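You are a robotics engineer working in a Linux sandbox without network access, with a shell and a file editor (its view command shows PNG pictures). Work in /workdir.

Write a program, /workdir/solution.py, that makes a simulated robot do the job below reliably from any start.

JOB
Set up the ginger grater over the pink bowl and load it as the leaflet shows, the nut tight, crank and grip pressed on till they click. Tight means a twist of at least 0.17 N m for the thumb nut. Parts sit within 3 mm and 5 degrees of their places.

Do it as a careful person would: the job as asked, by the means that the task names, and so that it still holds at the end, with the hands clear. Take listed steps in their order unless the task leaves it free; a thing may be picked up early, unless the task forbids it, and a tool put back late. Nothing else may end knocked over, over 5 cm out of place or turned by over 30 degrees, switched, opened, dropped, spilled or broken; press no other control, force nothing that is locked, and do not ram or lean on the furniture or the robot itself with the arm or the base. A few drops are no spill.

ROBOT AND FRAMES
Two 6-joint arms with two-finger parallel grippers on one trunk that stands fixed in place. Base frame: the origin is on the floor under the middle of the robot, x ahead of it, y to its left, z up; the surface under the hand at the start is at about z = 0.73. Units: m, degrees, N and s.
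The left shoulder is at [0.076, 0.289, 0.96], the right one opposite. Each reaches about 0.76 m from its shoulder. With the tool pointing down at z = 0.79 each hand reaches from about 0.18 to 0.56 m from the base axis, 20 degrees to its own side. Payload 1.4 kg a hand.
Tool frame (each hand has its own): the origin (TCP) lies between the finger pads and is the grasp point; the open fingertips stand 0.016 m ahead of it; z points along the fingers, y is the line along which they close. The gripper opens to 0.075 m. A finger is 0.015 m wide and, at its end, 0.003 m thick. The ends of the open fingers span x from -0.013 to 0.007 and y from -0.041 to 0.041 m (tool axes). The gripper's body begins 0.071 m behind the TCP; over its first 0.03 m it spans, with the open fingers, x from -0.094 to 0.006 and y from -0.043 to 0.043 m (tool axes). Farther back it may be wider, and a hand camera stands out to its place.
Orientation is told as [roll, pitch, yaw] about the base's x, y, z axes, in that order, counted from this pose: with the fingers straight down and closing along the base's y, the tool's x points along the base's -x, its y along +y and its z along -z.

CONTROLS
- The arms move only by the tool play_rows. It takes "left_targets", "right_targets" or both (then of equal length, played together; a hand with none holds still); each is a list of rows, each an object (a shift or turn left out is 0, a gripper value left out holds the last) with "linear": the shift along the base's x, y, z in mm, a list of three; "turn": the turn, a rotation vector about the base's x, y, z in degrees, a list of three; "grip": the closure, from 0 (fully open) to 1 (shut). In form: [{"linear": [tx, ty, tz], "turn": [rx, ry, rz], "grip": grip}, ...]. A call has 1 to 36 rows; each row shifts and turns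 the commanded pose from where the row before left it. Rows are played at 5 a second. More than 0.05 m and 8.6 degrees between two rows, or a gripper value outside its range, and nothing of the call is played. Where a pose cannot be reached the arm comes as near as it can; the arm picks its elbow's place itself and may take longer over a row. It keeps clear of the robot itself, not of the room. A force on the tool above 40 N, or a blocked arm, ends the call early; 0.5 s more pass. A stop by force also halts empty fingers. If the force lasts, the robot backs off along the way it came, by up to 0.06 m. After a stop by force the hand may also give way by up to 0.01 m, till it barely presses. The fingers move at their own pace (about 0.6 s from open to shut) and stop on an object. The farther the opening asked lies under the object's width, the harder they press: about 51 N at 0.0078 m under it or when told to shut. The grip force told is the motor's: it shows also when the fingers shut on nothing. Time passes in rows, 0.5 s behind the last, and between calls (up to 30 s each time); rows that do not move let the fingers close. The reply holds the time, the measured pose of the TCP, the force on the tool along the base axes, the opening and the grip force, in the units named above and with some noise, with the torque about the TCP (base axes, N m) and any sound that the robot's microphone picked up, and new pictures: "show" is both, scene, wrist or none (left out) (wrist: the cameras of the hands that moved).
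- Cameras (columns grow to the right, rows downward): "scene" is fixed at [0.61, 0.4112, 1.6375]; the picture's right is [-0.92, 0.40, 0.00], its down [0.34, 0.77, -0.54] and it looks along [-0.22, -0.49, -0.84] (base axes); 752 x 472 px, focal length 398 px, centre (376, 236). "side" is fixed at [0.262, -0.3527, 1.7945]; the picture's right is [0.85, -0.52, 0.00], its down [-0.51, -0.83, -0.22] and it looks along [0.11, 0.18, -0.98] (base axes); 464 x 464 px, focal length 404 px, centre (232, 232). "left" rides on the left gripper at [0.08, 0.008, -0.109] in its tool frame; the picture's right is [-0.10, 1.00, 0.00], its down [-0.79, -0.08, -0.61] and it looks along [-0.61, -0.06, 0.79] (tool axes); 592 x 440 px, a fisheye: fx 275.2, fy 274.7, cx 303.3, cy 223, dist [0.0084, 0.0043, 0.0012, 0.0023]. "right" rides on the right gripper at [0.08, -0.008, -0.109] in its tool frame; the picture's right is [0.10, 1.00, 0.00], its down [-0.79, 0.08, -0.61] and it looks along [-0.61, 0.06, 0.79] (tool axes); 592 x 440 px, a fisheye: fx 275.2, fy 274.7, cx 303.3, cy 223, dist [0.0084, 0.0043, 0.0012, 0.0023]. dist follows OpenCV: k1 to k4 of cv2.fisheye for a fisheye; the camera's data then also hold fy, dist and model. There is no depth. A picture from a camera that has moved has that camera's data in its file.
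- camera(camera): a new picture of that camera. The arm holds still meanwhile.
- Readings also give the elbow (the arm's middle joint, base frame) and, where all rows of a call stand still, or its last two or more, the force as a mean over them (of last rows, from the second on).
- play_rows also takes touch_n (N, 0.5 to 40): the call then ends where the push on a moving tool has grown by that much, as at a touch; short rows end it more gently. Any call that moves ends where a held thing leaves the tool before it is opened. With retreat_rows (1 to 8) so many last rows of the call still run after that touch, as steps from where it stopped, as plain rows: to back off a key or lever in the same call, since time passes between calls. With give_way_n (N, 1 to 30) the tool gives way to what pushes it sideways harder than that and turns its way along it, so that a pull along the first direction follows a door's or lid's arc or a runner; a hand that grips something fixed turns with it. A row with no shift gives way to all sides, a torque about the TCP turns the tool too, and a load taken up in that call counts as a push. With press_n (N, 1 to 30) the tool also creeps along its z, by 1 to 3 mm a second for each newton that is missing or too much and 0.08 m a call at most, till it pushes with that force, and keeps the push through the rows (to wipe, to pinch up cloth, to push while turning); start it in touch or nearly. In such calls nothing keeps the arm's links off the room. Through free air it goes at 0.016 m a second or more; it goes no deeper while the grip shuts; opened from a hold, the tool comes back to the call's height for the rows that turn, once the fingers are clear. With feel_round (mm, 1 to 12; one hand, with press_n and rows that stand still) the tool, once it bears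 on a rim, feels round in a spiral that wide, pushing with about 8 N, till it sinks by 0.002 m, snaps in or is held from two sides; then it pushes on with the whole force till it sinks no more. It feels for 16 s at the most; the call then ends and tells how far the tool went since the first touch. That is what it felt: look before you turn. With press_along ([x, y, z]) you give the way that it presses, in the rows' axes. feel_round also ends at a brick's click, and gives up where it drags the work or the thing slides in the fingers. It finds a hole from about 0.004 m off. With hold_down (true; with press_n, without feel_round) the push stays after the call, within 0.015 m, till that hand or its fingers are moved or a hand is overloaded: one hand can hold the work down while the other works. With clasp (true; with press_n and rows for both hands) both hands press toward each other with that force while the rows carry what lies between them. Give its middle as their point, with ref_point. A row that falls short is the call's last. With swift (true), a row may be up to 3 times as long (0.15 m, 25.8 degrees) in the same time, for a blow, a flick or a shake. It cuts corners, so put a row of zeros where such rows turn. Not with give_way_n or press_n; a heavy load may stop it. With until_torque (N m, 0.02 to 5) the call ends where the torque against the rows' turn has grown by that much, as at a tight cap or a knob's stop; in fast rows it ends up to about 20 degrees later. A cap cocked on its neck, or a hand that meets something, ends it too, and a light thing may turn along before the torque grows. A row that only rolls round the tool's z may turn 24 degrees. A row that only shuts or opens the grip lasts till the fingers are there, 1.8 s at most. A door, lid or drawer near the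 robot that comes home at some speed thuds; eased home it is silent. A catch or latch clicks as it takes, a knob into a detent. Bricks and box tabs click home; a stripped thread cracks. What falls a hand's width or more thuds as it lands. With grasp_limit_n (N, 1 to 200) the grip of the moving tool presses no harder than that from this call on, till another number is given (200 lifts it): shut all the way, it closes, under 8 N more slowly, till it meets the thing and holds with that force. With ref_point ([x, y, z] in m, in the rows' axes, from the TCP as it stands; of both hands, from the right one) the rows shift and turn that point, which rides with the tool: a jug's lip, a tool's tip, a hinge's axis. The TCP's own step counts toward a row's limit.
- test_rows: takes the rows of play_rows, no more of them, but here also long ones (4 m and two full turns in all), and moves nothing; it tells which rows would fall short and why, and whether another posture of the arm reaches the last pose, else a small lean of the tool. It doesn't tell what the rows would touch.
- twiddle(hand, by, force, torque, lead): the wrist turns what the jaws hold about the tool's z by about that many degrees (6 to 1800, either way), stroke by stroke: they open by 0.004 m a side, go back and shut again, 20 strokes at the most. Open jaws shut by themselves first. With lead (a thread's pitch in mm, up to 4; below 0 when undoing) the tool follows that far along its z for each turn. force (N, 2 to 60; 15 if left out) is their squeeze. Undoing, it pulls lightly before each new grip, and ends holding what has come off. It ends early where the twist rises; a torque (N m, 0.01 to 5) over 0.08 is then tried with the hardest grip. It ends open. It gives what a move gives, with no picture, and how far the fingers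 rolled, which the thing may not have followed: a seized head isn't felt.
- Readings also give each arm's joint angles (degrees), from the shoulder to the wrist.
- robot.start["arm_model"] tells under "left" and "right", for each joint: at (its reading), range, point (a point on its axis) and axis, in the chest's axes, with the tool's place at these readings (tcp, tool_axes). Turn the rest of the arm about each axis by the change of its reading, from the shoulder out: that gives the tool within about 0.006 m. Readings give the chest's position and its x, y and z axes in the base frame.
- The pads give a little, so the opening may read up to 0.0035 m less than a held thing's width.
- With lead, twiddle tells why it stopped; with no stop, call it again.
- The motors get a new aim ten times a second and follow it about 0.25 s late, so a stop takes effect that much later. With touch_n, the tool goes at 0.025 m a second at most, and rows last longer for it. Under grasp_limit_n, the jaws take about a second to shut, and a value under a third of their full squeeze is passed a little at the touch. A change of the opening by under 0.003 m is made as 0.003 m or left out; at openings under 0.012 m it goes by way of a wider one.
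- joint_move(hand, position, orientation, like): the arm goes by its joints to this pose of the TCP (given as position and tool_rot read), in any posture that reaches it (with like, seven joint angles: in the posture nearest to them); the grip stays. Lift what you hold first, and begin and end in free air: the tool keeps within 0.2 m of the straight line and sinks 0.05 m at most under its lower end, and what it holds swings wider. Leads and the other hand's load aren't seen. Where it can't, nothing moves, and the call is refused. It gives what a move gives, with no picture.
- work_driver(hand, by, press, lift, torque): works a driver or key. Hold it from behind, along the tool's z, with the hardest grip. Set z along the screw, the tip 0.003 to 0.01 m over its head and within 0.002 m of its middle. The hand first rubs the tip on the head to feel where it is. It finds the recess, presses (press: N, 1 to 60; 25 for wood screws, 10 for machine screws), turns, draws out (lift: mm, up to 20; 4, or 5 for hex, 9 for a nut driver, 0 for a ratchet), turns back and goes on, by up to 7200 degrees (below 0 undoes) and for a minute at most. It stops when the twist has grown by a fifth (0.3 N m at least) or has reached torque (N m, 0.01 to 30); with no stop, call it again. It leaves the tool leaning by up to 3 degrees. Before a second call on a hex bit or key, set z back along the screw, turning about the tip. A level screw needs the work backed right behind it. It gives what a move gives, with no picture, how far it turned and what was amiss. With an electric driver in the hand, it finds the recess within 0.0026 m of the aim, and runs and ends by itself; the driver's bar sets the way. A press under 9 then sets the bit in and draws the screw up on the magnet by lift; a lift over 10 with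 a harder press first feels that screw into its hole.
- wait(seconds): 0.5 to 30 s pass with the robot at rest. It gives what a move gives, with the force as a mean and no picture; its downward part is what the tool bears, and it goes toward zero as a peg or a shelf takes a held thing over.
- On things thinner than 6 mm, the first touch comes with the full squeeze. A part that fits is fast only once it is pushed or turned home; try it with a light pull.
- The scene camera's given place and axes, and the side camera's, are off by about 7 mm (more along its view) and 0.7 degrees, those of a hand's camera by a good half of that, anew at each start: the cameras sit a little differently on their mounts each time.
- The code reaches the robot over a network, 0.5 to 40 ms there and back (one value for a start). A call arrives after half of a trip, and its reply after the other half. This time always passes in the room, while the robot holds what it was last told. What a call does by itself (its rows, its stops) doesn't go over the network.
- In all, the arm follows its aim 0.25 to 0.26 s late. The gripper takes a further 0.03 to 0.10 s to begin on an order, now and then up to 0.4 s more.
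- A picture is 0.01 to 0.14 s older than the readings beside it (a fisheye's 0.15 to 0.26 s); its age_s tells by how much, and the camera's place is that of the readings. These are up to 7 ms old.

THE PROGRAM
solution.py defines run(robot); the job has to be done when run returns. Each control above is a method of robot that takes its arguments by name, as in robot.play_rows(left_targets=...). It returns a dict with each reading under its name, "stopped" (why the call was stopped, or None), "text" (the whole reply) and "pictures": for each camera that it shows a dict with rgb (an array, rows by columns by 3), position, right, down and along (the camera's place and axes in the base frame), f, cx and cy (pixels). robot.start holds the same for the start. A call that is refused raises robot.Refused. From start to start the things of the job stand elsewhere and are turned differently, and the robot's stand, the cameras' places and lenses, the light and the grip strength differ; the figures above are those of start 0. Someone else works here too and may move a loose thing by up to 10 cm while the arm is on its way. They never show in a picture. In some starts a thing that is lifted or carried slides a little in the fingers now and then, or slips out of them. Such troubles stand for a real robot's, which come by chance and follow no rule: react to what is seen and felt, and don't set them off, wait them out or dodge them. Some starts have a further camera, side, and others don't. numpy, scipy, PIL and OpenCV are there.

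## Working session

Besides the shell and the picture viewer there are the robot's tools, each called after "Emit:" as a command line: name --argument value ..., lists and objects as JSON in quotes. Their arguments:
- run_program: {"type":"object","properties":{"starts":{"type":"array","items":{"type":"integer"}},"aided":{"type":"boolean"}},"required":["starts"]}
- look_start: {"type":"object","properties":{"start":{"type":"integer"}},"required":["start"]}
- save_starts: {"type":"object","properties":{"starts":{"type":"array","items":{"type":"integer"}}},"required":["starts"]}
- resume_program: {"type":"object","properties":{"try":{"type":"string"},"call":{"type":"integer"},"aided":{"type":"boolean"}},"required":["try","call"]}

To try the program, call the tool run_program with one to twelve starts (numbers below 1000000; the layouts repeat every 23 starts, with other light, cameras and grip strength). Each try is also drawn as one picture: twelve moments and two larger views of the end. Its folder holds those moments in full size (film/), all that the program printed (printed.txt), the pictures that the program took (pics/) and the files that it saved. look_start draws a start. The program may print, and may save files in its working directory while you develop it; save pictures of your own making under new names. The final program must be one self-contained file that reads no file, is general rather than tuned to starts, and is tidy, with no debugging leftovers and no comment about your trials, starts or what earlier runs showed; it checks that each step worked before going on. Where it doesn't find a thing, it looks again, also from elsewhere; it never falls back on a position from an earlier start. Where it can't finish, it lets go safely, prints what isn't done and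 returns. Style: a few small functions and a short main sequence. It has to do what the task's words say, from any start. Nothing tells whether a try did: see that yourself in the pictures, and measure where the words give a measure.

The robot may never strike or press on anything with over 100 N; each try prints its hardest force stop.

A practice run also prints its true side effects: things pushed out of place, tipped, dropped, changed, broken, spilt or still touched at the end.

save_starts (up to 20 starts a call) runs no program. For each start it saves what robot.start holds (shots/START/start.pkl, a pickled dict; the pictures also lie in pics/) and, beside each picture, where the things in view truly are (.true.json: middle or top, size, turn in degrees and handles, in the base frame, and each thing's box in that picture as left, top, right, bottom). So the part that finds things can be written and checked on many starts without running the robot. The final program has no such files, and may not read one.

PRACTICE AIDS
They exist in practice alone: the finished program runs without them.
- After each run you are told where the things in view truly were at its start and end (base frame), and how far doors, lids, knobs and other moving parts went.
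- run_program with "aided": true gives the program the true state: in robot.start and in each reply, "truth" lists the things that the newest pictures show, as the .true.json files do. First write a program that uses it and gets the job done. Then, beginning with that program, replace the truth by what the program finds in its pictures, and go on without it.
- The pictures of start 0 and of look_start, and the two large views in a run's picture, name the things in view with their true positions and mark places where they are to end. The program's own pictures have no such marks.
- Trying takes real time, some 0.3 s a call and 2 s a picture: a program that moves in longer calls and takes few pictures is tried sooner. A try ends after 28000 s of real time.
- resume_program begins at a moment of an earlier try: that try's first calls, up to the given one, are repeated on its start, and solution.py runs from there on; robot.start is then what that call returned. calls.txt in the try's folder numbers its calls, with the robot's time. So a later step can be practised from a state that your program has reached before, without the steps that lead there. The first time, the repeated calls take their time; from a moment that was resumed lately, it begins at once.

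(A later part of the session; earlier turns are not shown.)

View /workdir/v/a.png

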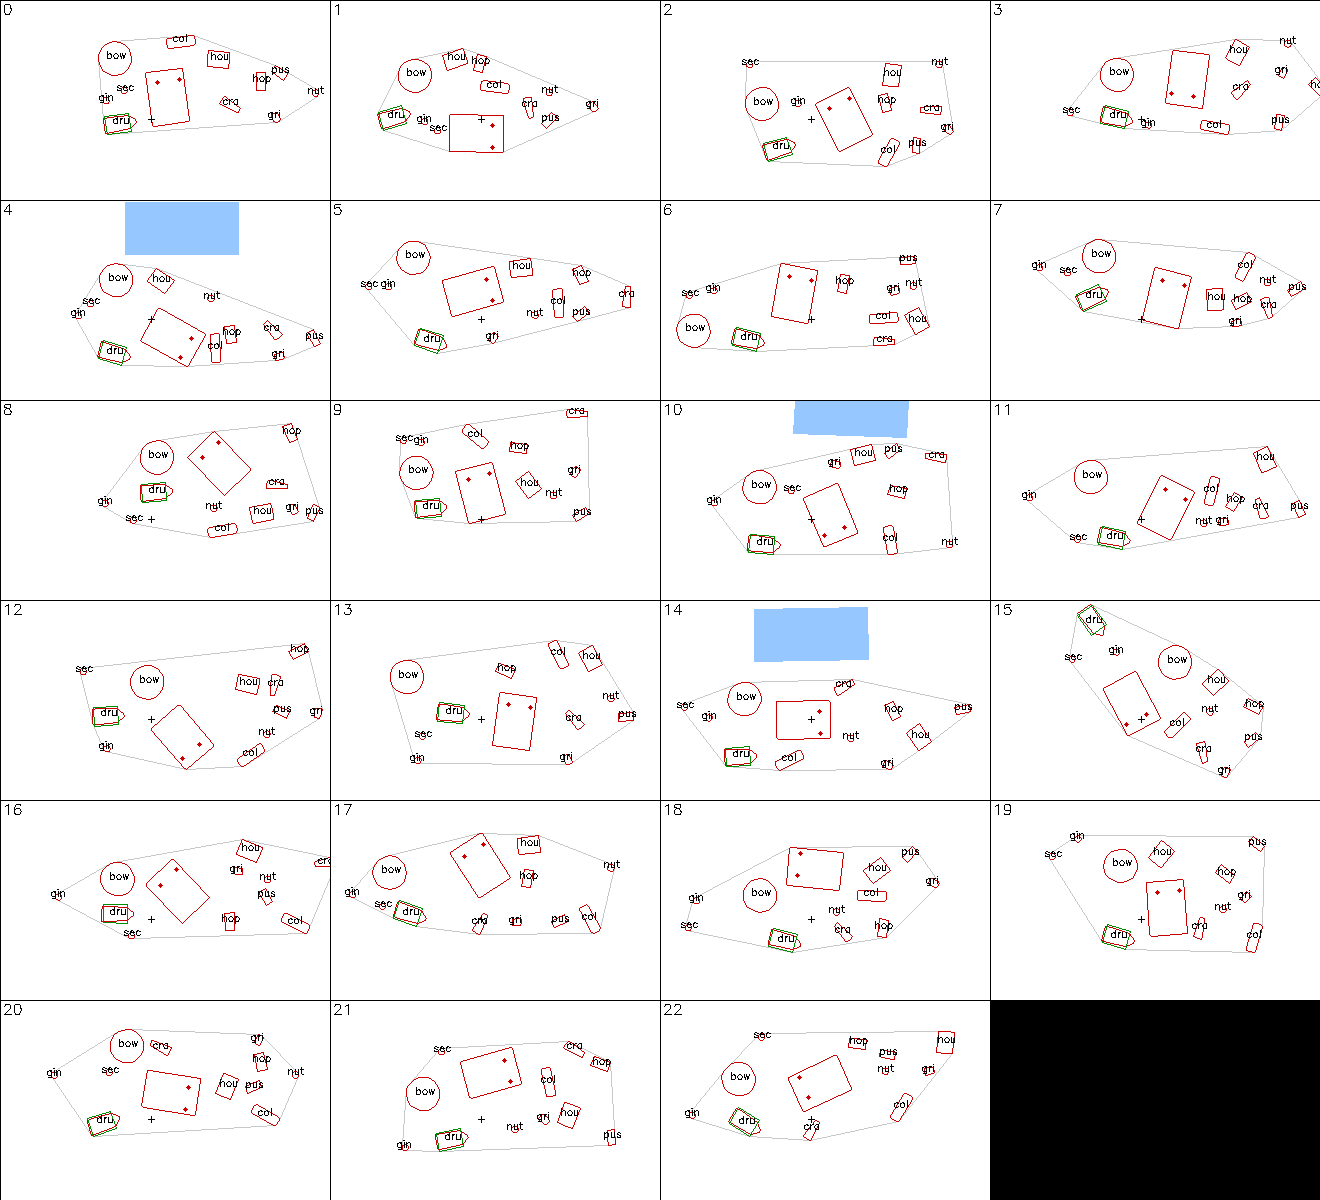

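```bash
cd /workdir/dev; python3 - <<'E'
from sub import *
sub('30','[(41.8, pinch((0, 0, 88))), (3.1, pinch((32.5, 0, 92), 90, bite=5)), (60, pinch((0, 0, 52.3)))])',
 '[(41.8, pinch((0, 0, 88))), (60, pinch((0, 0, 52.3))), *((3.1, pinch((x, 0, 93), 90, bite=4)) for x in (32.5, -35.5))])')
sub('30','[(14, pinch((x, 0, 7), bite=4, lean=90)) for x in (37, 42)],',
 '[*((14, pinch((x, 0, 7), bite=4, lean=90)) for x in (32, 37, 42)), (18, pinch((0, 0, 9), bite=4, lean=90)),\n              *((8, pinch((0, 0, 25), yaw, bite=3)) for yaw in range(0, 180, 10))],')
sub('30','[(57, pinch((0, 0, 49), yaw)) for yaw in range(0, 90, 15)], 4,',
 '[(width, pinch((0, 0, z), yaw, bite)) for width, z, bite in ((57, 49, 8), (50.6, -20, 4)) for yaw in range(0, 90, 15)],\n            4,')
E
cat >> t_why.py <<'E'
    k=t.kind; tools=(t.pose@k.folds)[:,None]@k.grasps; a=w.left if n=='drum' else w.right
    j=a.joints_for(tools); ok=(slack(j)>2)&sound_grasps(k)&(tools[...,2,2]<.1); print('  reach',ok.sum())
    if ok.any() and np.isinf(min(x.min() for x in c)):
        wd=opening(np.broadcast_to(k.widths,ok.shape)[ok]); g=elbow_room(a,t,j[ok],wd); b=g.argmax(); print('  gap',g[b].round(1),wd[b]); why(a,t,tools[ok][b],wd[b])
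for k in (HOUSING,CRANK): print([[int(x) for x in np.arange(-180,180,10)[r][[0,-1]]]+[int(r.sum())] if r.any() else 0 for r in sound_grasps(k).reshape(-1,36)[:10]])
E
sed -i "s/(8,'housing'),(9,'housing')/(9,'crank')/" t_why.py; python3 t_why.py
```

```text
0 housing [ 602. -198.  778.] -95.0 [(0, np.float64(inf)), (0, np.float64(inf))] spots 31
  reach 11
  gap 28.3 65.8
[ -0.  74.  29.  71.  50. -83.] slack 5.2 [] fence 53.0
9 crank [ 774. -304.  741.] 92.0 [(0, np.float64(inf)), (0, np.float64(inf))] spots 2
  reach 0
10 housing [ 618. -141.  778.] 103.0 [(0, np.float64(inf)), (0, np.float64(inf))] spots 126
  reach 0
17 housing [ 655. -125.  778.] -84.0 [(0, np.float64(inf)), (0, np.float64(inf))] spots 118
  reach 0
15 drum [740. 228. 764.] -144.0 [(0, np.float64(inf)), (0, np.float64(inf))] spots 2
  reach 218
  gap -0.3 74.6
[-12.  73.  48.  13.  27. -43.] slack 24.5 [('cradle', 0.2, [7.0, 39.0, 15.0]), ('ginger', -0.3, [84.0, 0.0, -113.0])] fence 68.0
16 crank [ 586. -595.  741.] -78.0 [(0, np.float64(inf)), (11, np.float64(1.7))] spots 80
  reach 104
21 crank [ 641. -295.  741.] 63.0 [(0, np.float64(inf)), (2, np.float64(4.0))] spots 112
  reach 15
20 grip [ 674. -348.  742.] 154.0 [(0, np.float64(inf)), (0, np.float64(inf))] spots 125
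  reach 210
  gap -5.5 49
[ -2.  70.  53.  21. -15.  19.] slack 28.6 [('housing', 6.1, [84.0, -0.0, -113.0]), ('hopper', -5.5, [-2.0, -35.0, -50.0])] fence 23.0
[[-100, 60, 17], [-100, 60, 17], [-180, 170, 36], [-180, 170, 36], 0, 0, 0, 0]
[[-180, 170, 13], [-180, 170, 13], [-180, 170, 11], [-180, 170, 11], [-180, 170, 11], [-180, 170, 11], [-180, 170, 29], [-180, 170, 29], [-20, 50, 8], [-20, 60, 9]]
```

```bash
cd /workdir; cat src/20_shapes.py
```

```text
# ---------------------------------------------------------------- solids

ANY, RED, PINK, TAN, DARK, GLASS = range(6)


class Solid:
    """A convex piece. Its lines are rows of point, direction, radius, taper, side and length:
    creases have no radius, the others are the flanks of round stretches."""

    def __init__(self, corners, lines):
        self.corners, self.lines = np.asarray(corners, float), np.vstack(lines)
        self.planes = np.unique(ConvexHull(self.corners).equations.round(5), axis=0).astype(np.float32)

    def span(self, origin, rays, grow):
        """Where each ray enters and leaves the piece."""
        rate = self.planes[:, :3] @ rays.T + np.float32(1e-9)
        reach = (grow - self.planes[:, :3] @ origin - self.planes[:, 3]).astype(np.float32)[:, None] / rate
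        return np.where(rate < 0, reach, 0).max(0), np.where(rate > 0, reach, 1e9).min(0)

    def gap(self, points):
        return (self.planes[:, :3] @ points.T.astype(np.float32) + self.planes[:, 3:]).max(0)


def rod(a, b, ra=0.0, rb=None):
    a, b, rb = np.array(a, float), np.array(b, float), ra if rb is None else rb
    length = norm(b - a)
    count = int(np.clip(length / 1.5, 2, 40))
    rows = [[*(a + (b - a) * s), *unit(b - a), ra + (rb - ra) * s, (rb - ra) / length, side, length / count]
            for s in (np.arange(count) + 1) / (count + 1) for side in ((1, -1) if ra or rb else (1,))]
    return np.array(rows)


def circle(frame, radius, count):
    angles = np.arange(count) * 2 * np.pi / count
    return at(frame, np.c_[np.cos(angles), np.sin(angles), 0 * angles] * radius)


def ring(frame, radius, tube=0.0):
    count = int(np.clip(radius * 4, 16, 100))
    points = circle(frame, radius, count)
    ways = unit(np.cross(frame[:3, 2], points - frame[:3, 3]))
    return np.vstack([np.c_[points, ways, np.tile([tube, 0, side, 2 * np.pi * radius / count], (count, 1))]
                      for side in ((1, -1) if tube else (1,))])


def box(x, y, z, fillet=0.0):
    corners = np.array(list(itertools.product(x, y, z)), float)
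    outward = np.sign(corners - corners.mean(0))
    core = corners - outward * fillet
    lines = [rod(core[i], core[i | bit], fillet) for i in range(8) for bit in (1, 2, 4) if not i & bit]
    bulges = unit(list(itertools.product((0, 1), repeat=3)))
    return Solid(np.vstack([core + outward * fillet * bulge for bulge in bulges[:8 if fillet else 1]]), lines)


def wedge(low, high):
    """The piece between two level rectangles, each given as x range, y range and height."""
    corners = np.array([(x, y, z) for xs, ys, z in (low, high) for x in xs for y in ys], float)
    return Solid(corners, [rod(corners[i], corners[i | bit]) for i in range(8) for bit in (1, 2, 4) if not i & bit])


def slab(x, y, z, corner):
    """A plate with round corners."""
    middles = [(x[0] + corner, y[0] + corner), (x[1] - corner, y[0] + corner),
               (x[1] - corner, y[1] - corner), (x[0] + corner, y[1] - corner)]
    lines = [rod((*m, z[0]), (*m, z[1]), corner) for m in middles]
    for i, out in enumerate(np.array([(0, -1), (1, 0), (0, 1), (-1, 0)]) * corner):
        lines += [rod((*(middles[i] + out), h), (*(middles[(i + 1) % 4] + out), h)) for h in z]
    return Solid(np.vstack([circle(shift(*m, h), corner, 12) for m in middles for h in z]), lines)


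def lathe(profile, frame=EYE, creases=None):
    """A turned piece, from pairs of height and radius along the frame's z."""
    lines = [rod(at(frame, (0, 0, h0)), at(frame, (0, 0, h1)), r0, r1)
             for (h0, r0), (h1, r1) in zip(profile, profile[1:])]
    lines += [ring(frame @ shift(z=h), r) for i, (h, r) in enumerate(profile) if creases is None or i in creases]
    return Solid(np.vstack([circle(frame @ shift(z=h), r, 24) for h, r in profile]), lines)


class Shape:
    """Convex pieces less convex cuts, with the lines that a picture can show of them.
    It has a tint between two heights, which holds from near by only if it is matt."""

    def __init__(self, solids, cuts=(), marks=(), tint=ANY, tinted=(-99, 999), matt=True):
        self.solids, self.cuts, self.tint, self.tinted, self.matt = solids, cuts, tint, tinted, matt
        self.corners = np.vstack([s.corners for s in solids])
        self.patch = self.corners[np.digitize(self.corners[:, 2], tinted) == 1]
        self.middle, self.half = (self.corners.max(0) + self.corners.min(0)) / 2, np.ptp(self.corners, axis=0) / 2
        lines = np.vstack([s.lines for s in solids] + [c.lines[c.lines[:, 6] == 0] for c in cuts])
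        across = 0.9 * unit(np.cross(lines[:, 3:6], (0.31, 0.57, 0.76)))
        around = [math.cos(a) * across + math.sin(a) * np.cross(lines[:, 3:6], across) for a in np.arange(24) * np.pi / 12]
        filled = np.mean([self.gap(lines[:, :3] + step) < 0 for step in around], axis=0)
        self.lines = np.vstack([lines[(lines[:, 6] > 0) | (abs(abs(filled - 0.5) - 0.25) < 0.18)], *marks])

    def gap(self, points):
        """About how far the points lie outside."""
        return np.max([np.min([s.gap(points) for s in self.solids], 0)] + [-c.gap(points) for c in self.cuts], 0)

    def hides(self, origin, points):
        """Whether the shape stands between the origin and each point."""
        rays = (points - origin).astype(np.float32)
        gaps = [c.span(origin, rays, 0.5) for c in self.cuts]
        hidden = np.zeros(len(points), bool)
        for solid in self.solids:
            enter, leave = solid.span(origin, rays, -0.25)
            for near, far in gaps * min(len(gaps), 3):
                enter = np.where((near <= enter) & (enter < far), far, enter)
            hidden |= enter < np.minimum(leave, 1)
        return hidden

    def outline(self, origin):
        """Points, directions, lengths and tints of the lines as seen from the origin, hidden ones included."""
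        point, way, (radius, taper, side, length) = self.lines[:, :3], self.lines[:, 3:6], self.lines[:, 6:].T
        along = ((origin - point) * way).sum(1)
        toward = origin - point - along[:, None] * way
        facing = (radius + taper * along) / (norm(toward) + 1e-9)
        toward, seen = unit(toward), abs(facing) < 0.98
        out = facing[:, None] * toward + (side * np.sqrt(np.maximum(1 - facing ** 2, 0)))[:, None] * np.cross(way, toward)
        point = point + radius[:, None] * out
        seen &= (abs(point - self.middle) < self.half + 1).all(1)
        tint = np.where((np.digitize(point[:, 2], self.tinted) == 1) & self.matt, self.tint, ANY)
        return point[seen], (way + taper[:, None] * out)[seen], length[seen], tint[seen]
```

```bash
cd /workdir/dev; python3 - <<'E'
from sub import *
sub('20','''        lines = np.vstack([s.lines for s in solids] + [c.lines''','''        for cut in cuts:
            cut.planes = cut.planes[(self.corners @ cut.planes[:, :3].T + cut.planes[:, 3]).max(0) > 0.1]
        lines = np.vstack([s.lines for s in solids] + [c.lines''')
sub('30','4, [shift(z=34) @ turn("y", -90)])','4, [shift(z=26.8) @ turn("y", -87.4)])')
sub('30','CRADLE = Kind(','CRADLED = shift(9, 0, 34) @ turn("y", -90)\nCRADLE = Kind(')
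sub('50','''self.name, self.kind, self.shape, self.known, self.lead = name, kind, kind.shape, 0.0, 0.0''','''self.name, self.kind, self.shape, self.known, self.lead = name, kind, kind.shape, 0.0, 0.0
        self.rests = CRADLED[None] if kind is DRUM else kind.rests''')
sub('70','def sightings(view, outline, kind):','def sightings(view, outline, kind, rests):')
sub('70','''    yaws = range(0, 360 // len(kind.folds) if kind.rests[0, 2, 2] > 0.9 else 360, 15)
    poses = [(lay_on_ray(eye, ray, turn("z", yaw) @ rest, middle), rest) for yaw in yaws for rest in kind.rests]''',
'''    poses = [(lay_on_ray(eye, ray, turn("z", yaw) @ rest, middle), rest)
             for rest in rests for yaw in range(0, 360 // len(kind.folds) if abs(rest[2, 2]) > 0.9 else 360, 15)]''')
sub('70','''        kinds = dict.fromkeys(t.kind for t in world.loose if t.shape.tint == tint)
        found = [sighting for kind in kinds for sighting in sightings(view, outline, kind) if sighting[0] > 0.35]''',
'''        rests = {t.kind: t.rests for t in world.loose if t.shape.tint == tint}
        found = [sighting for kind in rests for sighting in sightings(view, outline, kind, rests[kind]) if sighting[0] > 0.35]''')
sub('70','inv(DRUM.rests[0]) @ shift(-9)','inv(CRADLED)')
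sub('75','    arm.pinch = arm.width\n','    arm.pinch, thing.rests = arm.width, thing.kind.rests\n')
sub('hooks.py','R=thing.kind.rests[0].copy()','R=thing.rests[0].copy()')
sub('t_lay.py','inv(DRUM.rests[0])@shift(-9)','inv(CRADLED)')
sub('67','''np.where(gap > 2.5, 10 / room[keep] + 12 / np.maximum(gap, 1) + effort ** 2, np.inf)
    return costs''','''np.where(gap > 2.5, 10 / room[keep] + 12 / np.maximum(gap, 1) + effort ** 2, np.inf)
    return costs + (kind.widths < 10)''')
redef('67','best_grasp','''
def best_grasp(arm, thing, kind, push=(0, 0, 0), angle=0):
    """The tool's place, and the width, to push a fitted thing with, or to turn it clockwise."""
    before, after = grasp_costs(arm, thing, [thing.pose, thing.pose @ turn("z", -angle)], (0, 0, 0), 16, push, kind)
    costs = before + np.minimum(after, 10)
    if np.isinf(costs.min()):
        raise Setback(f"the {arm.side} hand cannot get at the {thing.name}")
    fold, grasp = np.unravel_index(costs.argmin(), costs.shape)
    return kind.folds[fold] @ kind.grasps[grasp], kind.widths[grasp]


def lifting_cost(thing, without=None):
    """How awkward it is at best to pick a thing up, or would be without another one."""
    without = without or thing
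    known, without.known = without.known, 0.0
    cost = min(grasp_costs(arm, thing, [thing.pose], LIFT).min() for arm in thing.world.arms if not arm.busy)
    without.known = known
    return cost


def hindrance(thing):
    """The neighbour, if any, that has to make way before a thing can be picked up."""
    world, cost = thing.world, lifting_cost(thing)
    neighbours = [t for t in world.loose if t not in (thing, world.base, world.drum) and norm(t.middle - thing.middle) < 200]
    if cost > 7:
        costs = {t: lifting_cost(thing, t) + 7 for t in neighbours if lifting_cost(t) < 7}
        return min((t for t in costs if costs[t] < cost), key=costs.get, default=None)
''')
redef('67','free_spots','''
def free_spots(thing):
    """Random poses on the table in which a thing is well clear of all others, and of the room that is kept free."""
    world, kind = thing.world, thing.kind
    spots = world.chance.uniform(world.table.min(0), world.table.max(0), (3000, 2))
    spots = spots[np.hypot(spots[:, 0] - 60, abs(spots[:, 1]) - 300) < 580]
    poses = on_table(*spots.T, world.chance.uniform(0, 360, len(spots))) @ kind.rests[0]
    skins = at(poses, kind.skin)
    gaps = gap_to(obstacles(world, thing) + [(BASE.shape, pose) for pose in world.kept], skins, np.zeros(len(kind.skin)))
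    gaps = np.minimum(gaps, on_top(world, skins) + 18)
    return poses[gaps > np.clip(np.sort(gaps)[-80], 10, 30)][:min(3000 // len(kind.folds), 500)]
''')
sub('67','for some in np.array_split(spots, 80)])','for some in np.array_split(spots, 1 + len(spots) // 5)])')
sub('75','''        locate(thing)
        arm, grasp, width, stop''','''        locate(thing)
        if neighbour := hindrance(thing):
            thing.world.kept = np.array([*thing.world.kept, on_table(*thing.middle[:2]) @ shift(-40)])
            clear_away(neighbour)
            continue
        arm, grasp, width, stop''')
sub('78','def back_drum(world):','def back_drum(world, angle=0):')
sub('78','DRUM, 28 * way))','DRUM, (8 if angle else 28) * way, angle))')
sub('78','''        angle = crank_angle(world)
''','''        angle = np.clip(crank_angle(world), -25, 25)
''')
sub('78','''        back_drum(world)
        twist(world.left, world.drum.pose, np.clip(angle, -30, 30), 4, 4)''','''        back_drum(world, angle)
        twist(world.left, world.drum.pose, angle, 4, 4)''')
sub('78','for stroke in range(7):','for stroke in range(9):')
sub('76','(spot.imag / 115)','((spot.imag + 15) / 135)')
sub('76','''    """Few and short drags, each a post and a path, that bring the base on site; and the things that are in their way."""''',
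'''    """Few and short drags, each a post and a path, that bring the base on site; and the things that are in the way just now."""''')
sub('76','''    return best[1:]
''','''    _, drags, cramped = best
    in_the_way = (base_gaps(things, *drags[0][1:]) < margins).any(0) if drags else cramped
    return drags, list(itertools.compress(things[2:], in_the_way[2:]))
''')
sub('76','list(itertools.compress(things[2:], cramped[totals.argmin(), 2:]))','cramped[totals.argmin()]')
E
python3 t_why.py | grep -v "^\[\["; ./F 0 8 9 10 15 16 17 20 21
```

```text
0 housing [ 602. -198.  778.] -95.0 [(0, np.float64(inf)), (7, np.float64(2.0))] spots 98
  reach 19
9 crank [ 774. -304.  741.] 92.0 [(0, np.float64(inf)), (0, np.float64(inf))] spots 79
  reach 0
10 housing [ 618. -141.  778.] 103.0 [(0, np.float64(inf)), (6, np.float64(2.2))] spots 146
  reach 6
17 housing [ 655. -125.  778.] -84.0 [(0, np.float64(inf)), (4, np.float64(2.5))] spots 216
  reach 4
15 drum [740. 228. 764.] -144.0 [(0, np.float64(inf)), (0, np.float64(inf))] spots 79
  reach 218
  gap -0.3 74.6
[-12.  73.  48.  13.  27. -43.] slack 24.5 [('cradle', 0.2, [7.0, 39.0, 15.0]), ('ginger', -0.3, [84.0, 0.0, -113.0])] fence 68.0
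16 crank [ 586. -595.  741.] -78.0 [(0, np.float64(inf)), (11, np.float64(1.9))] spots 202
  reach 104
21 crank [ 641. -295.  741.] 63.0 [(0, np.float64(inf)), (2, np.float64(4.0))] spots 221
  reach 15
20 grip [ 674. -348.  742.] 154.0 [(0, np.float64(inf)), (0, np.float64(inf))] spots 125
  reach 210
  gap -5.5 49
[ -2.  70.  53.  21. -15.  19.] slack 28.6 [('housing', 6.1, [84.0, -0.0, -113.0]), ('hopper', -5.5, [-2.0, -35.0, -50.0])] fence 23.0
0 calls 459 drags 3 downs 2 lim 0 site [433. -40.] -108.0 26s []
8 calls 529 drags 5 downs 4 lim 0 site [ 409. -130.] -111.0 33s []
9 calls 289 drags 4 downs 3 lim 0 site [447.  32.] -99.0 22s ['crank: no grasp suits the crank', 'FAILED']
10 calls 426 drags 2 downs 1 lim 0 site [395. -21.] -109.0 16s []
15 calls 169 drags 1 downs 1 lim 0 site [425.  12.] -109.0 17s ['drum: no grasp suits the drum', 'FAILED']
16 calls 461 drags 3 downs 2 lim 0 site [412. -24.] -100.0 21s []
17 calls 469 drags 4 downs 2 lim 0 site [402.  56.] -97.0 24s []
20 calls 457 drags 1 downs 3 lim 0 site [422. -44.] -109.0 23s ['crank: the left hand cannot get at the drum']
21 calls 438 drags 1 downs 2 lim 0 site [453.  51.] -112.0 22s []
```

```bash
cd /workdir/dev; python3 - <<'E'
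from sub import *
sub('78','        fetch(world.crank, seat.costs)\n','        carry_to(fetch(world.crank, seat.costs), seat)\n')
E
cat > t_why2.py <<'E'
exec(open('t_lay.py').read().split("if __name")[0])
w=full(15); t=w.drum; w.ginger.known=0; a=w.left; print(t.pose.round(2)[:3]); k=t.kind; tools=(t.pose@k.folds)[:,None]@k.grasps
j=a.joints_for(tools); ok=(slack(j)>2)&sound_grasps(k)&(tools[...,2,2]<.1)
wd=opening(np.broadcast_to(k.widths,ok.shape)[ok]); g=elbow_room(a,t,j[ok],wd)
for b in np.argsort(-g)[:3]: print('  gap',g[b].round(1),wd[b]); why(a,t,tools[ok][b],wd[b])
print([t for t in layouts.truth(15) if 'cradle' in t['name']])
w=full(9); print(w.crank.pose.round(2)[:3]); 
s=pickle.load(open('../shots/9/start.pkl','rb')); print([(j['range']) for j in s['arm_model']['right']['joints']] if 'joints' in s['arm_model']['right'] else s['arm_model']['right'].keys())
E
python3 t_why2.py; python3 - <<'E'
import cv2,numpy as np
a=cv2.imread('/workdir/shots/9/pics/000_scene.png'); b=cv2.imread('/workdir/shots/15/pics/000_scene.png')
cv2.imwrite('/workdir/v/a.png',np.hstack([a[60:400,130:600],b[60:400,130:600]]))
E
```

```text
[[ -0.    0.6   0.8 740. ]
 [ -0.   -0.8   0.6 228. ]
 [  1.    0.    0.  764. ]]
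  gap 0.2 74.6
[-12.  73.  48.  13.  27. -43.] slack 24.5 [('cradle', 0.2, [7.0, 39.0, 15.0])] fence 68.0
  gap 0.2 74.6
[-12.  73.  48.  13.  27. -43.] slack 24.5 [('cradle', 0.2, [7.0, 39.0, 15.0])] fence 68.0
  gap -1.6 74.6
[ -4.  76.  39.  23.  -0. -49.] slack 15.3 [('cradle', -1.6, [6.0, 39.0, 9.0])] fence 73.0
[]
[[  -0.    -0.     1.   760.1]
 [   1.     0.1    0.  -330.4]
 [  -0.1    1.     0.   743. ]]
dict_keys(['at', 'range', 'point', 'axis', 'slides', 'tcp', 'tool_axes'])
```

View /workdir/v/a.png

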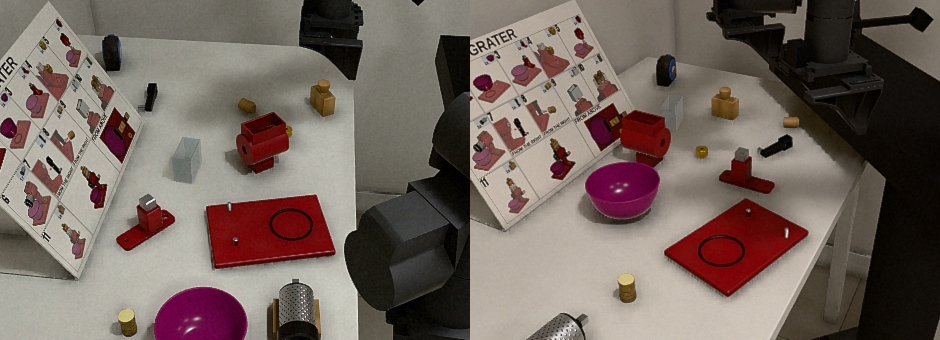

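```bash
cd /workdir/dev; python3 - <<'E'
from sub import *
sub('30','''[(width, pinch((0, 0, z), yaw, bite)) for width, z, bite in ((57, 49, 8), (50.6, -20, 4)) for yaw in range(0, 90, 15)],''',
'''[(57, pinch((0, 0, 49), yaw)) for yaw in range(0, 90, 15)]
            + [(50.6, pinch((0, 0, -12), yaw, -1, tilts=(-140, -130, -120, 120, 130, 140))) for yaw in range(0, 90, 15)],''')
sub('70','''    arm = min(world.arms, key=lambda arm: (arm.busy, norm(spot - SHOULDER[arm.side])))
''','''    arm = nearest_arm(thing)
''')
sub('70','''def inspect(thing):''','''def nearest_arm(thing):
    return min(thing.world.arms, key=lambda arm: (arm.busy, norm(thing.middle - SHOULDER[arm.side])))


def inspect(thing):''')
sub('75','''def fetch(thing, goal''','''def rake(arm, thing):
    """Draws a low thing that no grasp reaches nearer, with the shut fingertips laid over its far edge."""
    x, y, _ = thing.middle - SHOULDER[arm.side]
    outward = shift(*thing.middle) @ turn("z", np.degrees(math.atan2(y, x)))
    section = np.mgrid[-40:40, :1, -20:20].reshape(3, -1).T
    edge = max(section[thing.shape.gap(at(inv(thing.pose) @ outward, section)) < 0], key=sum)
    over = inv(thing.pose) @ outward @ shift(*edge + (6, 0, 24))
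    tools = [over @ turn("y", pitch) @ turn("z", roll) @ shift(z=-16) for pitch in range(115, 135, 3) for roll in (-90, 90)]
    touch, _ = best_grasp(arm, thing, Kind(thing.shape, [(0, tools)]))
    set_jaws(arm, 0)
    travel(arm, arm.joints_for(thing.pose @ touch))
    look(arm, thing)
    settle(arm, thing.pose @ touch)
    slide(arm, -EYE[2, :3], 35, 2)
    goals = arm.joints_for(shift(*np.outer(outward[:3, 0], range(0, -80, -4))) @ arm.pose)
    play({arm: goals + arm.strain(goals, outward[:3, :3] @ (-2, 0, -3))})
    glide(arm, shift(*LIFT) @ arm.pose)
    lay_down(thing, shift(*-70 * outward[:3, 0]) @ thing.pose)


def fetch(thing, goal''')
sub('75','''            continue
        arm, grasp, width, stop''','''            continue
        if np.isinf(lifting_cost(thing)) and thing.middle[2] < TABLE + 16:
            rake(nearest_arm(thing), thing)
            continue
        arm, grasp, width, stop''')
sub('hooks.py','back_drum lose','back_drum lose rake')
sub('fake.py','    if (length,push)==(30,1): length=14\n','    if (length,push)==(30,1): length=14\n    if (length,push)==(35,2): length=26\n')
E
./F 9 15 20; sed -i 's/^_STOP=None/_STOP="thumb nut"/' m.py; python3 build.py m
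```

```text
15 calls 169 drags 1 downs 1 lim 0 site [425.  12.] -109.0 13s ['drum: no grasp suits the drum', 'FAILED']
9 calls 439 drags 4 downs 4 lim 0 site [447.  32.] -99.0 26s ['hopper: no grasp suits the hopper', 'FAILED']
20 calls 439 drags 1 downs 2 lim 0 site [422. -44.] -109.0 23s []
```

```bash
cd /workdir/dev; python3 t_why2.py | sed -n 4,7p; cat > t_why3.py <<'E'
exec(open('fake.py').read().split("if __name__==")[0])
w=one(9); t=w.hopper; s=[x[2] for x in steps(w) if x[0]=='hopper'][0]; print(t.middle,yaw_of(t.pose))
for a in w.arms: 
    c=grasp_costs(a,t,[t.pose],LIFT)[0].min(0); g=s.costs(a); print(np.flatnonzero(np.isfinite(c)),np.flatnonzero(np.isfinite(g)))
sp=free_spots(t); print(len(sp),sp[:,:2,3].round()[:12].tolist())
E
python3 t_why3.py
```

```text
  gap 1.1 74.6
[-12.  74.  47.  14.  27. -43.] slack 22.9 [('cradle', 1.1, [7.0, 39.0, 15.0])] fence 68.0
  gap 1.1 74.6
[-12.  74.  47.  14.  27. -43.] slack 22.9 [('cradle', 1.1, [7.0, 39.0, 15.0])] fence 68.0
9 calls 439 drags 4 downs 4 lim 0 site [447.  32.] -99.0 26s ['hopper: no grasp suits the hopper', 'FAILED']
[644. -88. 758.] 83.0
[] [ 10  11  12  13  14  15  20  21  22  23  24  46  47  48  49  50  51  56  57  58  59  60  81  82  83  84  85  86  87  88 117 118 119 120 121 122 123 124]
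[] [  9  10  11  12  13  14  15  16  45  46  47  48  49  50  51  52  81  82  83  84  85  86  87  88 117 118 119 120 121 122 123 124]
376 [[550.0, -243.0], [565.0, 257.0], [501.0, -277.0], [550.0, -253.0], [599.0, -158.0], [604.0, 175.0], [593.0, -289.0], [585.0, 206.0], [625.0, -178.0], [520.0, 262.0], [577.0, -137.0], [487.0, -258.0]]
```

```bash
cd /workdir/dev; cat >> t_dbg.py <<'E'
def whynot(a,t,k=None,pose=None,n=3,spare=24):
    k=k or t.kind; tools=((t.pose if pose is None else pose)@k.folds)[:,None]@k.grasps
    j=a.joints_for(tools); ok=(slack(j)>2)&(tools[...,2,2]<.1); print('reach',ok.sum(),'sound',(ok&sound_grasps(k)).sum()); ok&=sound_grasps(k)
    if not ok.any(): return
    wd=opening(np.broadcast_to(k.widths,ok.shape)[ok],spare); g=elbow_room(a,t,j[ok],wd)
    for b in np.argsort(-g)[:n]: print('  gap',g[b].round(1),wd[b],tools[ok][b][2,:3].round(2),end=' '); why(a,t,tools[ok][b],wd[b])
E
cat > t_why3.py <<'E'
exec(open('t_lay.py').read().split("if __name")[0])
w=full(9); whynot(w.right,w.hopper)
w=full(15); w.ginger.known=0; whynot(w.left,w.drum,n=6)
for k in (HOPPER,PUSHER,COLUMN): print([np.arange(-180,180,10)[r].tolist() for r in sound_grasps(k).reshape(-1,36)[::2]])
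print(sound_grasps(DRUM)[-12:])
E
python3 t_why3.py
```

```text
reach 18 sound 18
  gap 2.6 75.0 [-0.6  0.  -0.8] [ 24.  68.  50.  26. -19.  24.] slack 26.0 [('housing', 2.6, [84.0, 0.0, -113.0])] fence 135.0
  gap 2.6 75.0 [-0.6  0.  -0.8] [ 24.  68.  50.  26. -19.  24.] slack 26.0 [('housing', 2.6, [84.0, 0.0, -113.0])] fence 135.0
  gap 1.3 75.0 [-0.9  0.  -0.5] [ 27.  60.  81. -16. -29.  18.] slack 54.4 [('housing', 1.3, [84.0, 0.0, -113.0])] fence 135.0
reach 148 sound 86
  gap 1.1 74.6 [-0.7 -0.3 -0.6] [-12.  74.  47.  14.  27. -43.] slack 22.9 [('cradle', 1.1, [7.0, 39.0, 15.0])] fence 68.0
  gap 1.1 74.6 [-0.7 -0.3 -0.6] [-12.  74.  47.  14.  27. -43.] slack 22.9 [('cradle', 1.1, [7.0, 39.0, 15.0])] fence 68.0
  gap -1.4 74.6 [-0.4 -0.5 -0.8] [ -4.  77.  36.  25.  -1. -48.] slack 12.2 [('cradle', -1.4, [3.0, 39.0, 15.0])] fence 69.0
  gap -1.4 74.6 [-0.6 -0.5 -0.7] [ -6.  69.  56.   7.   9. -50.] slack 32.3 [('cradle', -1.4, [3.0, 39.0, 15.0])] fence 76.0
  gap -1.4 74.6 [-0.6 -0.5 -0.7] [ -6.  69.  56.   7.   9. -50.] slack 32.3 [('cradle', -1.4, [3.0, 39.0, 15.0])] fence 76.0
  gap -1.4 74.6 [-0.4 -0.5 -0.8] [ -4.  77.  36.  25.  -1. -48.] slack 12.2 [('cradle', -1.4, [3.0, 39.0, 15.0])] fence 69.0
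[[-180, -170, -160, -150, -140, -130, -120, -110, -100, -90, -80, -70, -60, -50, -40, -30, -20, -10, 0, 10, 20, 30, 40, 50, 60, 70, 80, 90, 100, 110, 120, 130, 140, 150, 160, 170], [-180, -170, -160, -150, -140, -130, -120, -110, -100, -90, -80, -70, -60, -50, -40, -30, -20, -10, 0, 10, 20, 30, 40, 50, 60, 70, 80, 90, 100, 110, 120, 130, 140, 150, 160, 170]]
[[-180, -170, -160, -150, -140, -130, -120, -110, -100, -90, -80, -70, -60, -50, -40, -30, -20, -10, 0, 10, 20, 30, 40, 50, 60, 70, 80, 90, 100, 110, 120, 130, 140, 150, 160, 170], [-180, -170, -160, -150, -140, -130, -120, -110, -100, -90, -80, -70, -60, -50, -40, -30, -20, -10, 0, 10, 20, 30, 40, 50, 60, 70, 80, 90, 100, 110, 120, 130, 140, 150, 160, 170]]
[[-130, -120, -110, -100, -90, -80, -70, -60, -50, -40, -30, -20, -10, 0, 10, 20, 30, 40, 50, 60, 70, 80, 90], [-180, -170, -160, -100, -90, -80, -70, -60, -50, -40, -30, -20, -10, 0, 10, 20, 30, 40, 50, 60, 70, 80, 90]]
[ True  True  True  True  True  True  True  True  True  True  True  True]
```

```bash
cd /workdir/dev; python3 - <<'E'
from sub import *
sub('30','''
            + [(50.6, pinch((0, 0, -12), yaw, -1, tilts=(-140, -130, -120, 120, 130, 140))) for yaw in range(0, 90, 15)],''',''' + [(10.1, pinch((0, 0, -53), bite=6))],''')
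sub('30','CRADLED = ','TOWER = Shape([box((-103, 100), both(70), (0, 76)), box((-10, 150), both(35), (0, 210))])\nCRADLED = ')
sub('67','(kind.widths < 10)','(kind.widths < 12)')
sub('76','def site_base(world):','''def shadowed(world):
    """The parts that will be hard to pick up once the grater stands on its base."""
    world.base.shape = TOWER
    things = [t for t in world.loose if t.kind in (CRANK, GRIP, HOPPER, GINGER, PUSHER) and lifting_cost(t) > 6]
    world.base.shape = BASE.shape
    return things


def site_base(world):''')
sub('76','''        if in_the_way:
''','''        if in_the_way := in_the_way or not drags and shadowed(world):
''')
E
sed -i 's/^w=full(9).*//; /^for k/d; /^print(sound/d' t_why3.py; python3 t_why3.py; ./F 9 15
```

```text
reach 152 sound 62
  gap -6.2 75.0 [-0.6 -0.7 -0.3] [ -5.  79.  55. -23.  17. -56.] slack 31.0 [('cradle', -2.7, [5.0, 40.0, -7.0])] fence 23.0
  gap -6.2 75.0 [-0.6 -0.7 -0.3] [ -5.  79.  55. -23.  17. -56.] slack 31.0 [('cradle', -2.7, [5.0, 40.0, -7.0])] fence 23.0
  gap -7.0 75.0 [-0.5 -0.7 -0.5] [  0.  85.  34.   4.  -4. -55.] slack 9.5 [('cradle', -2.6, [5.0, 40.0, -7.0])] fence 8.0
  gap -7.0 75.0 [-0.5 -0.7 -0.5] [ -2.  80.  49. -11.   7. -56.] slack 25.0 [('cradle', -2.7, [5.0, 40.0, -7.0])] fence 23.0
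  gap -7.0 75.0 [-0.5 -0.7 -0.5] [ -2.  80.  49. -11.   7. -56.] slack 25.0 [('cradle', -2.7, [5.0, 40.0, -7.0])] fence 23.0
  gap -7.0 75.0 [-0.5 -0.7 -0.5] [  0.  85.  34.   4.  -4. -55.] slack 9.5 [('cradle', -2.6, [5.0, 40.0, -7.0])] fence 8.0
15 calls 234 drags 1 downs 4 lim 0 site [425.  12.] -109.0 18s ['setting the base in reach: there is no room to put the grip down', 'setting the base in reach: no grasp suits the pusher', 'drum: no grasp suits the drum', 'FAILED']
9 calls 615 drags 4 downs 8 lim 0 site [447.  32.] -99.0 29s []
```

```bash
cd /workdir/dev; grep -c shadowed ../src/76_base.py; cat > t_why3.py <<'E'
exec(open('t_lay.py').read().split("if __name")[0])
print(np.arange(-180,180,10)[sound_grasps(DRUM)[-36:]])
w=full(15); w.ginger.known=0; whynot(w.left,w.drum,Kind(DRUM.shape,[(10.1, pinch((0, 0, -53), bite=6))],4),n=3)
whynot(w.left,w.drum,Kind(DRUM.shape,[(10.1, pinch((0, 0, -54), bite=3))],4),n=3)
print({t.name:round(lifting_cost(t),1) for t in w.loose[1:]})
E
python3 t_why3.py; grep -h "clear_away\|rake\|> drag\|SETB" /tmp/fake9.txt /tmp/fake15.txt | cut -c1-50 | tr -s ' ' | tr '\n' ';'
```

```text
2
[-180 -170 -160 -120 -110  150  160  170]
reach 54 sound 26
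  gap -104.0 34.1 [ 0. -1.  0.] [-14.  83.  84. -77.  30. -90.] slack 8.6 [('base', -12.0, [-44.0, -0.0, -166.0])] fence 99.0
  gap -104.0 34.1 [ 0. -1.  0.] [-14.  83.  84. -77.  30. -90.] slack 8.6 [('base', -12.0, [-44.0, -0.0, -166.0])] fence 99.0
  gap -104.0 34.1 [ 0. -1.  0.] [-22.  91.  62. -63.  68. -90.] slack 15.6 [('base', -31.6, [-113.0, -0.0, -194.0])] fence 56.0
reach 54 sound 50
  gap 17.2 34.1 [-0.8 -0.  -0.6] [-17.  80.  31.  33.  38. -40.] slack 7.2 [] fence 98.0
  gap 17.2 34.1 [-0.8 -0.  -0.6] [-17.  80.  31.  33.  38. -40.] slack 7.2 [] fence 98.0
  gap -3.8 34.1 [-0.9 -0.  -0.5] [-19.  73.  52.  10.  45. -36.] slack 28.5 [] fence 98.0
{'bowl': np.float64(1.7), 'drum': np.float64(inf), 'housing': np.float64(0.8), 'column': np.float64(0.6), 'pusher': np.float64(0.6), 'crank': np.float64(1.3), 'ginger': np.float64(1.2), 'second_ginger': np.float64(1.0), 'nut': np.float64(1.2), 'grip': np.float64(inf), 'hopper': np.float64(0.8)}
 3 > clear_away housing; 24 > drag _ 0 [490.5+44.4j 502. +34.7j 513.5+25.; 36 > drag _ 1 [499.4+30.2j 485.3+35.3j 471.2+40.; 50 > drag _ 0 [473.8+25.7j 476.4+10.9j 479. -3.9; 63 > drag _ 1 [476.7-20.4j 469.2 -7.4j 461.7 +5.; 76 > clear_away crank; 78 > rake right crank; 84 > rake right crank; 91 > rake right crank; 117 > clear_away hopper; 3 > clear_away column; 24 > drag _ 1 [435.4+71.2j 432.8+56.5j 430.2+41.; 36 > clear_away grip; 38 > clear_away pusher; 58 > clear_away pusher; 86 SETBACK there is no room to put the grip do; 86 SETBACK there is no room to put the grip dow; 87 > clear_away pusher; 88 SETBACK no grasp suits the pusher; 232 SETBACK no grasp suits the drum; 233 SETBACK no grasp suits the drum; 234 SETBACK no grasp suits the drum;
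```

```bash
cd /workdir/dev; cat > t_why3.py <<'E'
exec(open('t_lay.py').read().split("if __name")[0])
w=full(15); w.ginger.known=0
for z in (-22,-26):
  for bite in (0,2):
    k=Kind(DRUM.shape,[(50.6, pinch((0, 0, z), yaw, bite,tilts=[s*t for s in (1,-1) for t in range(115,150,5)])) for yaw in (-10,-5,0,5,10)],4)
    print(z,bite,grasp_costs(w.left,w.drum,[w.drum.pose],LIFT,kind=k).min(),end=' '); whynot(w.left,w.drum,k,n=1)
whynot(w.right,w.grip); print(w.grip.middle,w.grip.pose[:3,2],w.pusher.middle)
E
python3 t_why3.py
```

```text
-22 0 5.874885279629514 reach 124 sound 124
  gap 3.2 74.6 [-0.8 -0.1 -0.6] [-15.  77.  40.  18.  37. -38.] slack 16.3 [('cradle', 3.2, [7.0, 39.0, 15.0])] fence 68.0
-22 2 6.564529932661833 reach 122 sound 122
  gap 2.7 74.6 [-0.8 -0.1 -0.6] [-15.  78.  39.  18.  37. -38.] slack 15.3 [('cradle', 2.7, [7.0, 39.0, 15.0])] fence 67.0
-26 0 5.791109498564643 reach 128 sound 128
  gap 5.8 74.6 [-0.8 -0.  -0.6] [-16.  83.  28.  28.  40. -36.] slack 4.0 [('cradle', 5.8, [7.0, 39.0, 15.0])] fence 69.0
-26 2 6.466242229753692 reach 128 sound 128
  gap 4.9 74.6 [-0.8 -0.  -0.6] [-16.  84.  26.  28.  40. -36.] slack 2.3 [('cradle', 4.9, [7.0, 39.0, 15.0])] fence 67.0
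reach 390 sound 390
  gap -7.6 49 [ 0.5  0.  -0.8] [ -3.  39. 132.  39.  10.  17.] slack 32.6 [('trunk', 4.0, [84.0, -0.0, -113.0]), ('pusher', -7.6, [-80.0, -29.0, -73.0])] fence 134.0
  gap -7.6 49 [ 0.5  0.  -0.8] [ -3.  39. 132.  39.  10.  17.] slack 32.6 [('trunk', 4.0, [84.0, -0.0, -113.0]), ('pusher', -7.6, [-80.0, -29.0, -73.0])] fence 134.0
  gap -10.5 49 [ 0.7  0.  -0.8] [ -4.  48. 123.  48.  12.  14.] slack 37.8 [('pusher', -10.5, [-80.0, -29.0, -73.0])] fence 103.0
[ 183.  -261.   742.3] [-0.9  0.4  0. ] [ 304.  -360.   764.5]
```

```bash
cd /workdir/dev; python3 - <<'E'
from sub import *
sub('30',''' + [(10.1, pinch((0, 0, -53), bite=6))],''','''
            + [(50.6, pinch((0, 0, -26), yaw, 1.5, tilts=[*range(115, 150, 5), *range(215, 250, 5)])) for yaw in (-5, 0, 5)],''')
sub('67','(kind.widths < 12)','(kind.widths < 10)')
redef('67','lifting_cost','''
def lifting_cost(thing, *without):
    """How awkward it is at best to pick a thing up, or would be without some others."""
    known = {other: other.known for other in without}
    for other in without:
        other.known = 0.0
    cost = min(grasp_costs(arm, thing, [thing.pose], LIFT).min() for arm in thing.world.arms if not arm.busy)
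    for other in without:
        other.known = known[other]
    return cost
''')
sub('67','[:min(3000 // len(kind.folds), 500)]','[:500]')
sub('67','        spots = free_spots(thing)\n','        spots = free_spots(thing)[:3000 // len(thing.kind.folds)]\n')
redef('76','shadowed','''
def shadowed(world):
    """The parts that will be hard to pick up once the grater stands on its base."""
    parts = [t for t in world.loose if t is not world.base]
    costs = {t: lifting_cost(t, *parts) for t in parts if t.kind in (CRANK, GRIP, HOPPER, GINGER, PUSHER)}
    world.base.shape = TOWER
    things = [t for t in costs if lifting_cost(t, *parts) >= costs[t] + 2]
    world.base.shape = BASE.shape
    return things
''')
sub('75','''            thing.world.kept = np.array([*thing.world.kept, on_table(*thing.middle[:2]) @ shift(-40)])
            clear_away(neighbour)
''','''            clear_away(neighbour, on_table(*thing.middle[:2]), on_table(*neighbour.middle[:2]))
''')
sub('75','''def put_aside(arm):
    """Sets the held thing down on the handiest free spot."""
    thing = arm.held
    spots = free_spots(thing)
''','''def put_aside(arm, spots):
    """Sets the held thing down on the handiest of the spots."""
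    thing = arm.held
''')
redef('75','clear_away','''
def clear_away(thing, *kept):
    spots = free_spots(thing, *kept)
    put_aside(fetch(thing, lambda arm: grasp_costs(arm, thing, spots[:60], LIFT).min((0, 1), initial=np.inf)), spots)
''')
sub('67','def free_spots(thing):','def free_spots(thing, *kept):')
sub('67','for pose in world.kept]','for pose in (*world.kept, *kept)]')
sub('80','put_aside(arm)','put_aside(arm, free_spots(arm.held))')
E
./F 9 15; python3 build.py m
```

```text
15 calls 170 drags 1 downs 1 lim 0 site [425.  12.] -109.0 10s ['drum: no grasp suits the drum', 'FAILED']
9 calls 609 drags 4 downs 8 lim 0 site [447.  32.] -99.0 26s []
```

```bash
cd /workdir/dev; cat > t_why3.py <<'E'
exec(open('fake.py').read().split("if __name__==")[0])
w=one(15); t=w.drum; print(lifting_cost(t),lifting_cost(t,w.ginger),lifting_cost(w.ginger),w.ginger.middle,w.column.fitted); whynot(w.left,w.ginger)
E
python3 t_why3.py
```

```text
15 calls 170 drags 1 downs 1 lim 0 site [425.  12.] -109.0 11s ['drum: no grasp suits the drum', 'FAILED']
6.31224463501358 6.31224463501358 1.1521684491473005 [629. 142. 748.] True
reach 120 sound 120
  gap 39.2 46.8 [-0.8  0.  -0.6] [-10.  56.  84.  -5. -23.  21.] slack 58.0 [] fence 140.0
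  gap 39.2 46.8 [-0.8  0.  -0.6] [-10.  56.  84.  -5. -23.  21.] slack 58.0 [] fence 140.0
  gap 38.8 46.8 [-0.8  0.  -0.6] [-13.  54.  89. -12. -10.   8.] slack 59.9 [] fence 146.0
```

```bash
cd /workdir/dev; python3 - <<'E'
from sub import *
sub('78','lifting = grasp_costs(world.left, world.drum, [world.drum.pose], LIFT)[0]','lifting = np.minimum(grasp_costs(world.left, world.drum, [world.drum.pose], LIFT)[0], 20)')
E
./F 15; python3 build.py m
```

```text
15 calls 170 drags 1 downs 1 lim 0 site [425.  12.] -109.0 11s ['drum: no grasp suits the drum', 'FAILED']
```

Emit:
run_program --starts '[0,6]' --aided true

```text
start 0: the program ran to its end; ended at 955 s after 666 calls; force stops 0; side effects: none; picture: runs/045_start0/film.png
truly, at the start (base frame, m): grater base middle [0.462, -0.01, 0.745], turned 8.0 degrees; catch bowl middle [0.605, 0.185, 0.76], turned 108.0 degrees; grater column middle [0.667, -0.059, 0.765], turned -173.0 degrees; drum housing middle [0.602, -0.198, 0.778], turned -95.0 degrees; grating drum middle [0.365, 0.166, 0.764], turned 98.0 degrees; feed hopper middle [0.52, -0.355, 0.758], turned 180.0 degrees; ginger chunk middle [0.449, 0.218, 0.748], turned 70.0 degrees; ginger chunk middle [0.487, 0.151, 0.748], turned -65.0 degrees; pusher middle [0.552, -0.424, 0.764], turned 57.0 degrees; thumb nut middle [0.477, -0.558, 0.739], turned -2.0 degrees; grater crank middle [0.435, -0.243, 0.74], turned 63.0 degrees; crank grip middle [0.386, -0.411, 0.742], turned 21.0 degrees; drum cradle middle [0.363, 0.175, 0.742], turned -82.0 degrees
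truly, at the end (base frame, m): grater base middle [0.41, -0.03, 0.745], turned -101.0 degrees; catch bowl middle [0.422, 0.015, 0.777], turned 96.0 degrees; grater column middle [0.388, -0.086, 0.779], turned -101.0 degrees; drum housing middle [0.564, -0.254, 0.778], turned -157.0 degrees; grating drum middle [0.365, 0.166, 0.764], turned 98.0 degrees; feed hopper middle [0.52, -0.355, 0.758], turned 180.0 degrees; ginger chunk middle [0.449, 0.218, 0.748], turned 70.0 degrees; ginger chunk middle [0.487, 0.151, 0.748], turned -65.0 degrees; pusher middle [0.552, -0.424, 0.764], turned 57.0 degrees; thumb nut middle [0.348, -0.079, 0.76], turned 53.0 degrees; grater crank middle [0.391, -0.3, 0.74], turned -56.0 degrees; crank grip middle [0.386, -0.411, 0.742], turned 21.0 degrees; drum cradle middle [0.363, 0.175, 0.742], turned -82.0 degrees
setting the base in reach: the base is not where it was
setting the base in reach: a move was stopped: stopped in row 4 (right hand): the held thing left the tool; the commanded pose is now the measured one
Not done: thumb nut, housing, drum, crank, grip, letting the crank hang, hopper, first ginger, second ginger, pusher

start 6: the program ran to its end; ended at 728 s after 510 calls; force stops 0; side effects: none; picture: runs/045_start6/film.png
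truly, at the start (base frame, m): grater base middle [0.476, 0.113, 0.745], turned -11.0 degrees; catch bowl middle [0.338, 0.487, 0.76], turned -154.0 degrees; grater column middle [0.385, -0.218, 0.765], turned 4.0 degrees; drum housing middle [0.374, -0.34, 0.778], turned 30.0 degrees; grating drum middle [0.304, 0.282, 0.764], turned 76.0 degrees; feed hopper middle [0.512, -0.069, 0.758], turned 171.0 degrees; ginger chunk middle [0.486, 0.411, 0.748], turned -59.0 degrees; ginger chunk middle [0.47, 0.503, 0.748], turned 117.0 degrees; pusher middle [0.598, -0.305, 0.764], turned -84.0 degrees; thumb nut middle [0.504, -0.327, 0.739], turned -168.0 degrees; grater crank middle [0.3, -0.219, 0.74], turned 91.0 degrees; crank grip middle [0.486, -0.259, 0.742], turned 105.0 degrees; drum cradle middle [0.306, 0.291, 0.742], turned -104.0 degrees
truly, at the end (base frame, m): grater base middle [0.355, 0.063, 0.745], turned -86.0 degrees; catch bowl middle [0.353, 0.101, 0.774], turned 134.0 degrees; grater column middle [0.348, 0.002, 0.779], turned -86.0 degrees; drum housing middle [0.374, -0.34, 0.778], turned 30.0 degrees; grating drum middle [0.304, 0.282, 0.764], turned 76.0 degrees; feed hopper middle [0.512, -0.069, 0.758], turned 171.0 degrees; ginger chunk middle [0.486, 0.411, 0.748], turned -59.0 degrees; ginger chunk middle [0.47, 0.503, 0.748], turned 117.0 degrees; pusher middle [0.598, -0.305, 0.764], turned -84.0 degrees; thumb nut middle [0.308, -0.001, 0.76], turned 113.0 degrees; grater crank middle [0.3, -0.219, 0.74], turned 91.0 degrees; crank grip middle [0.486, -0.259, 0.742], turned 105.0 degrees; drum cradle middle [0.306, 0.291, 0.742], turned -104.0 degrees
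Not done: thumb nut, housing, drum, crank, grip, letting the crank hang, hopper, first ginger, second ginger, pusher
```

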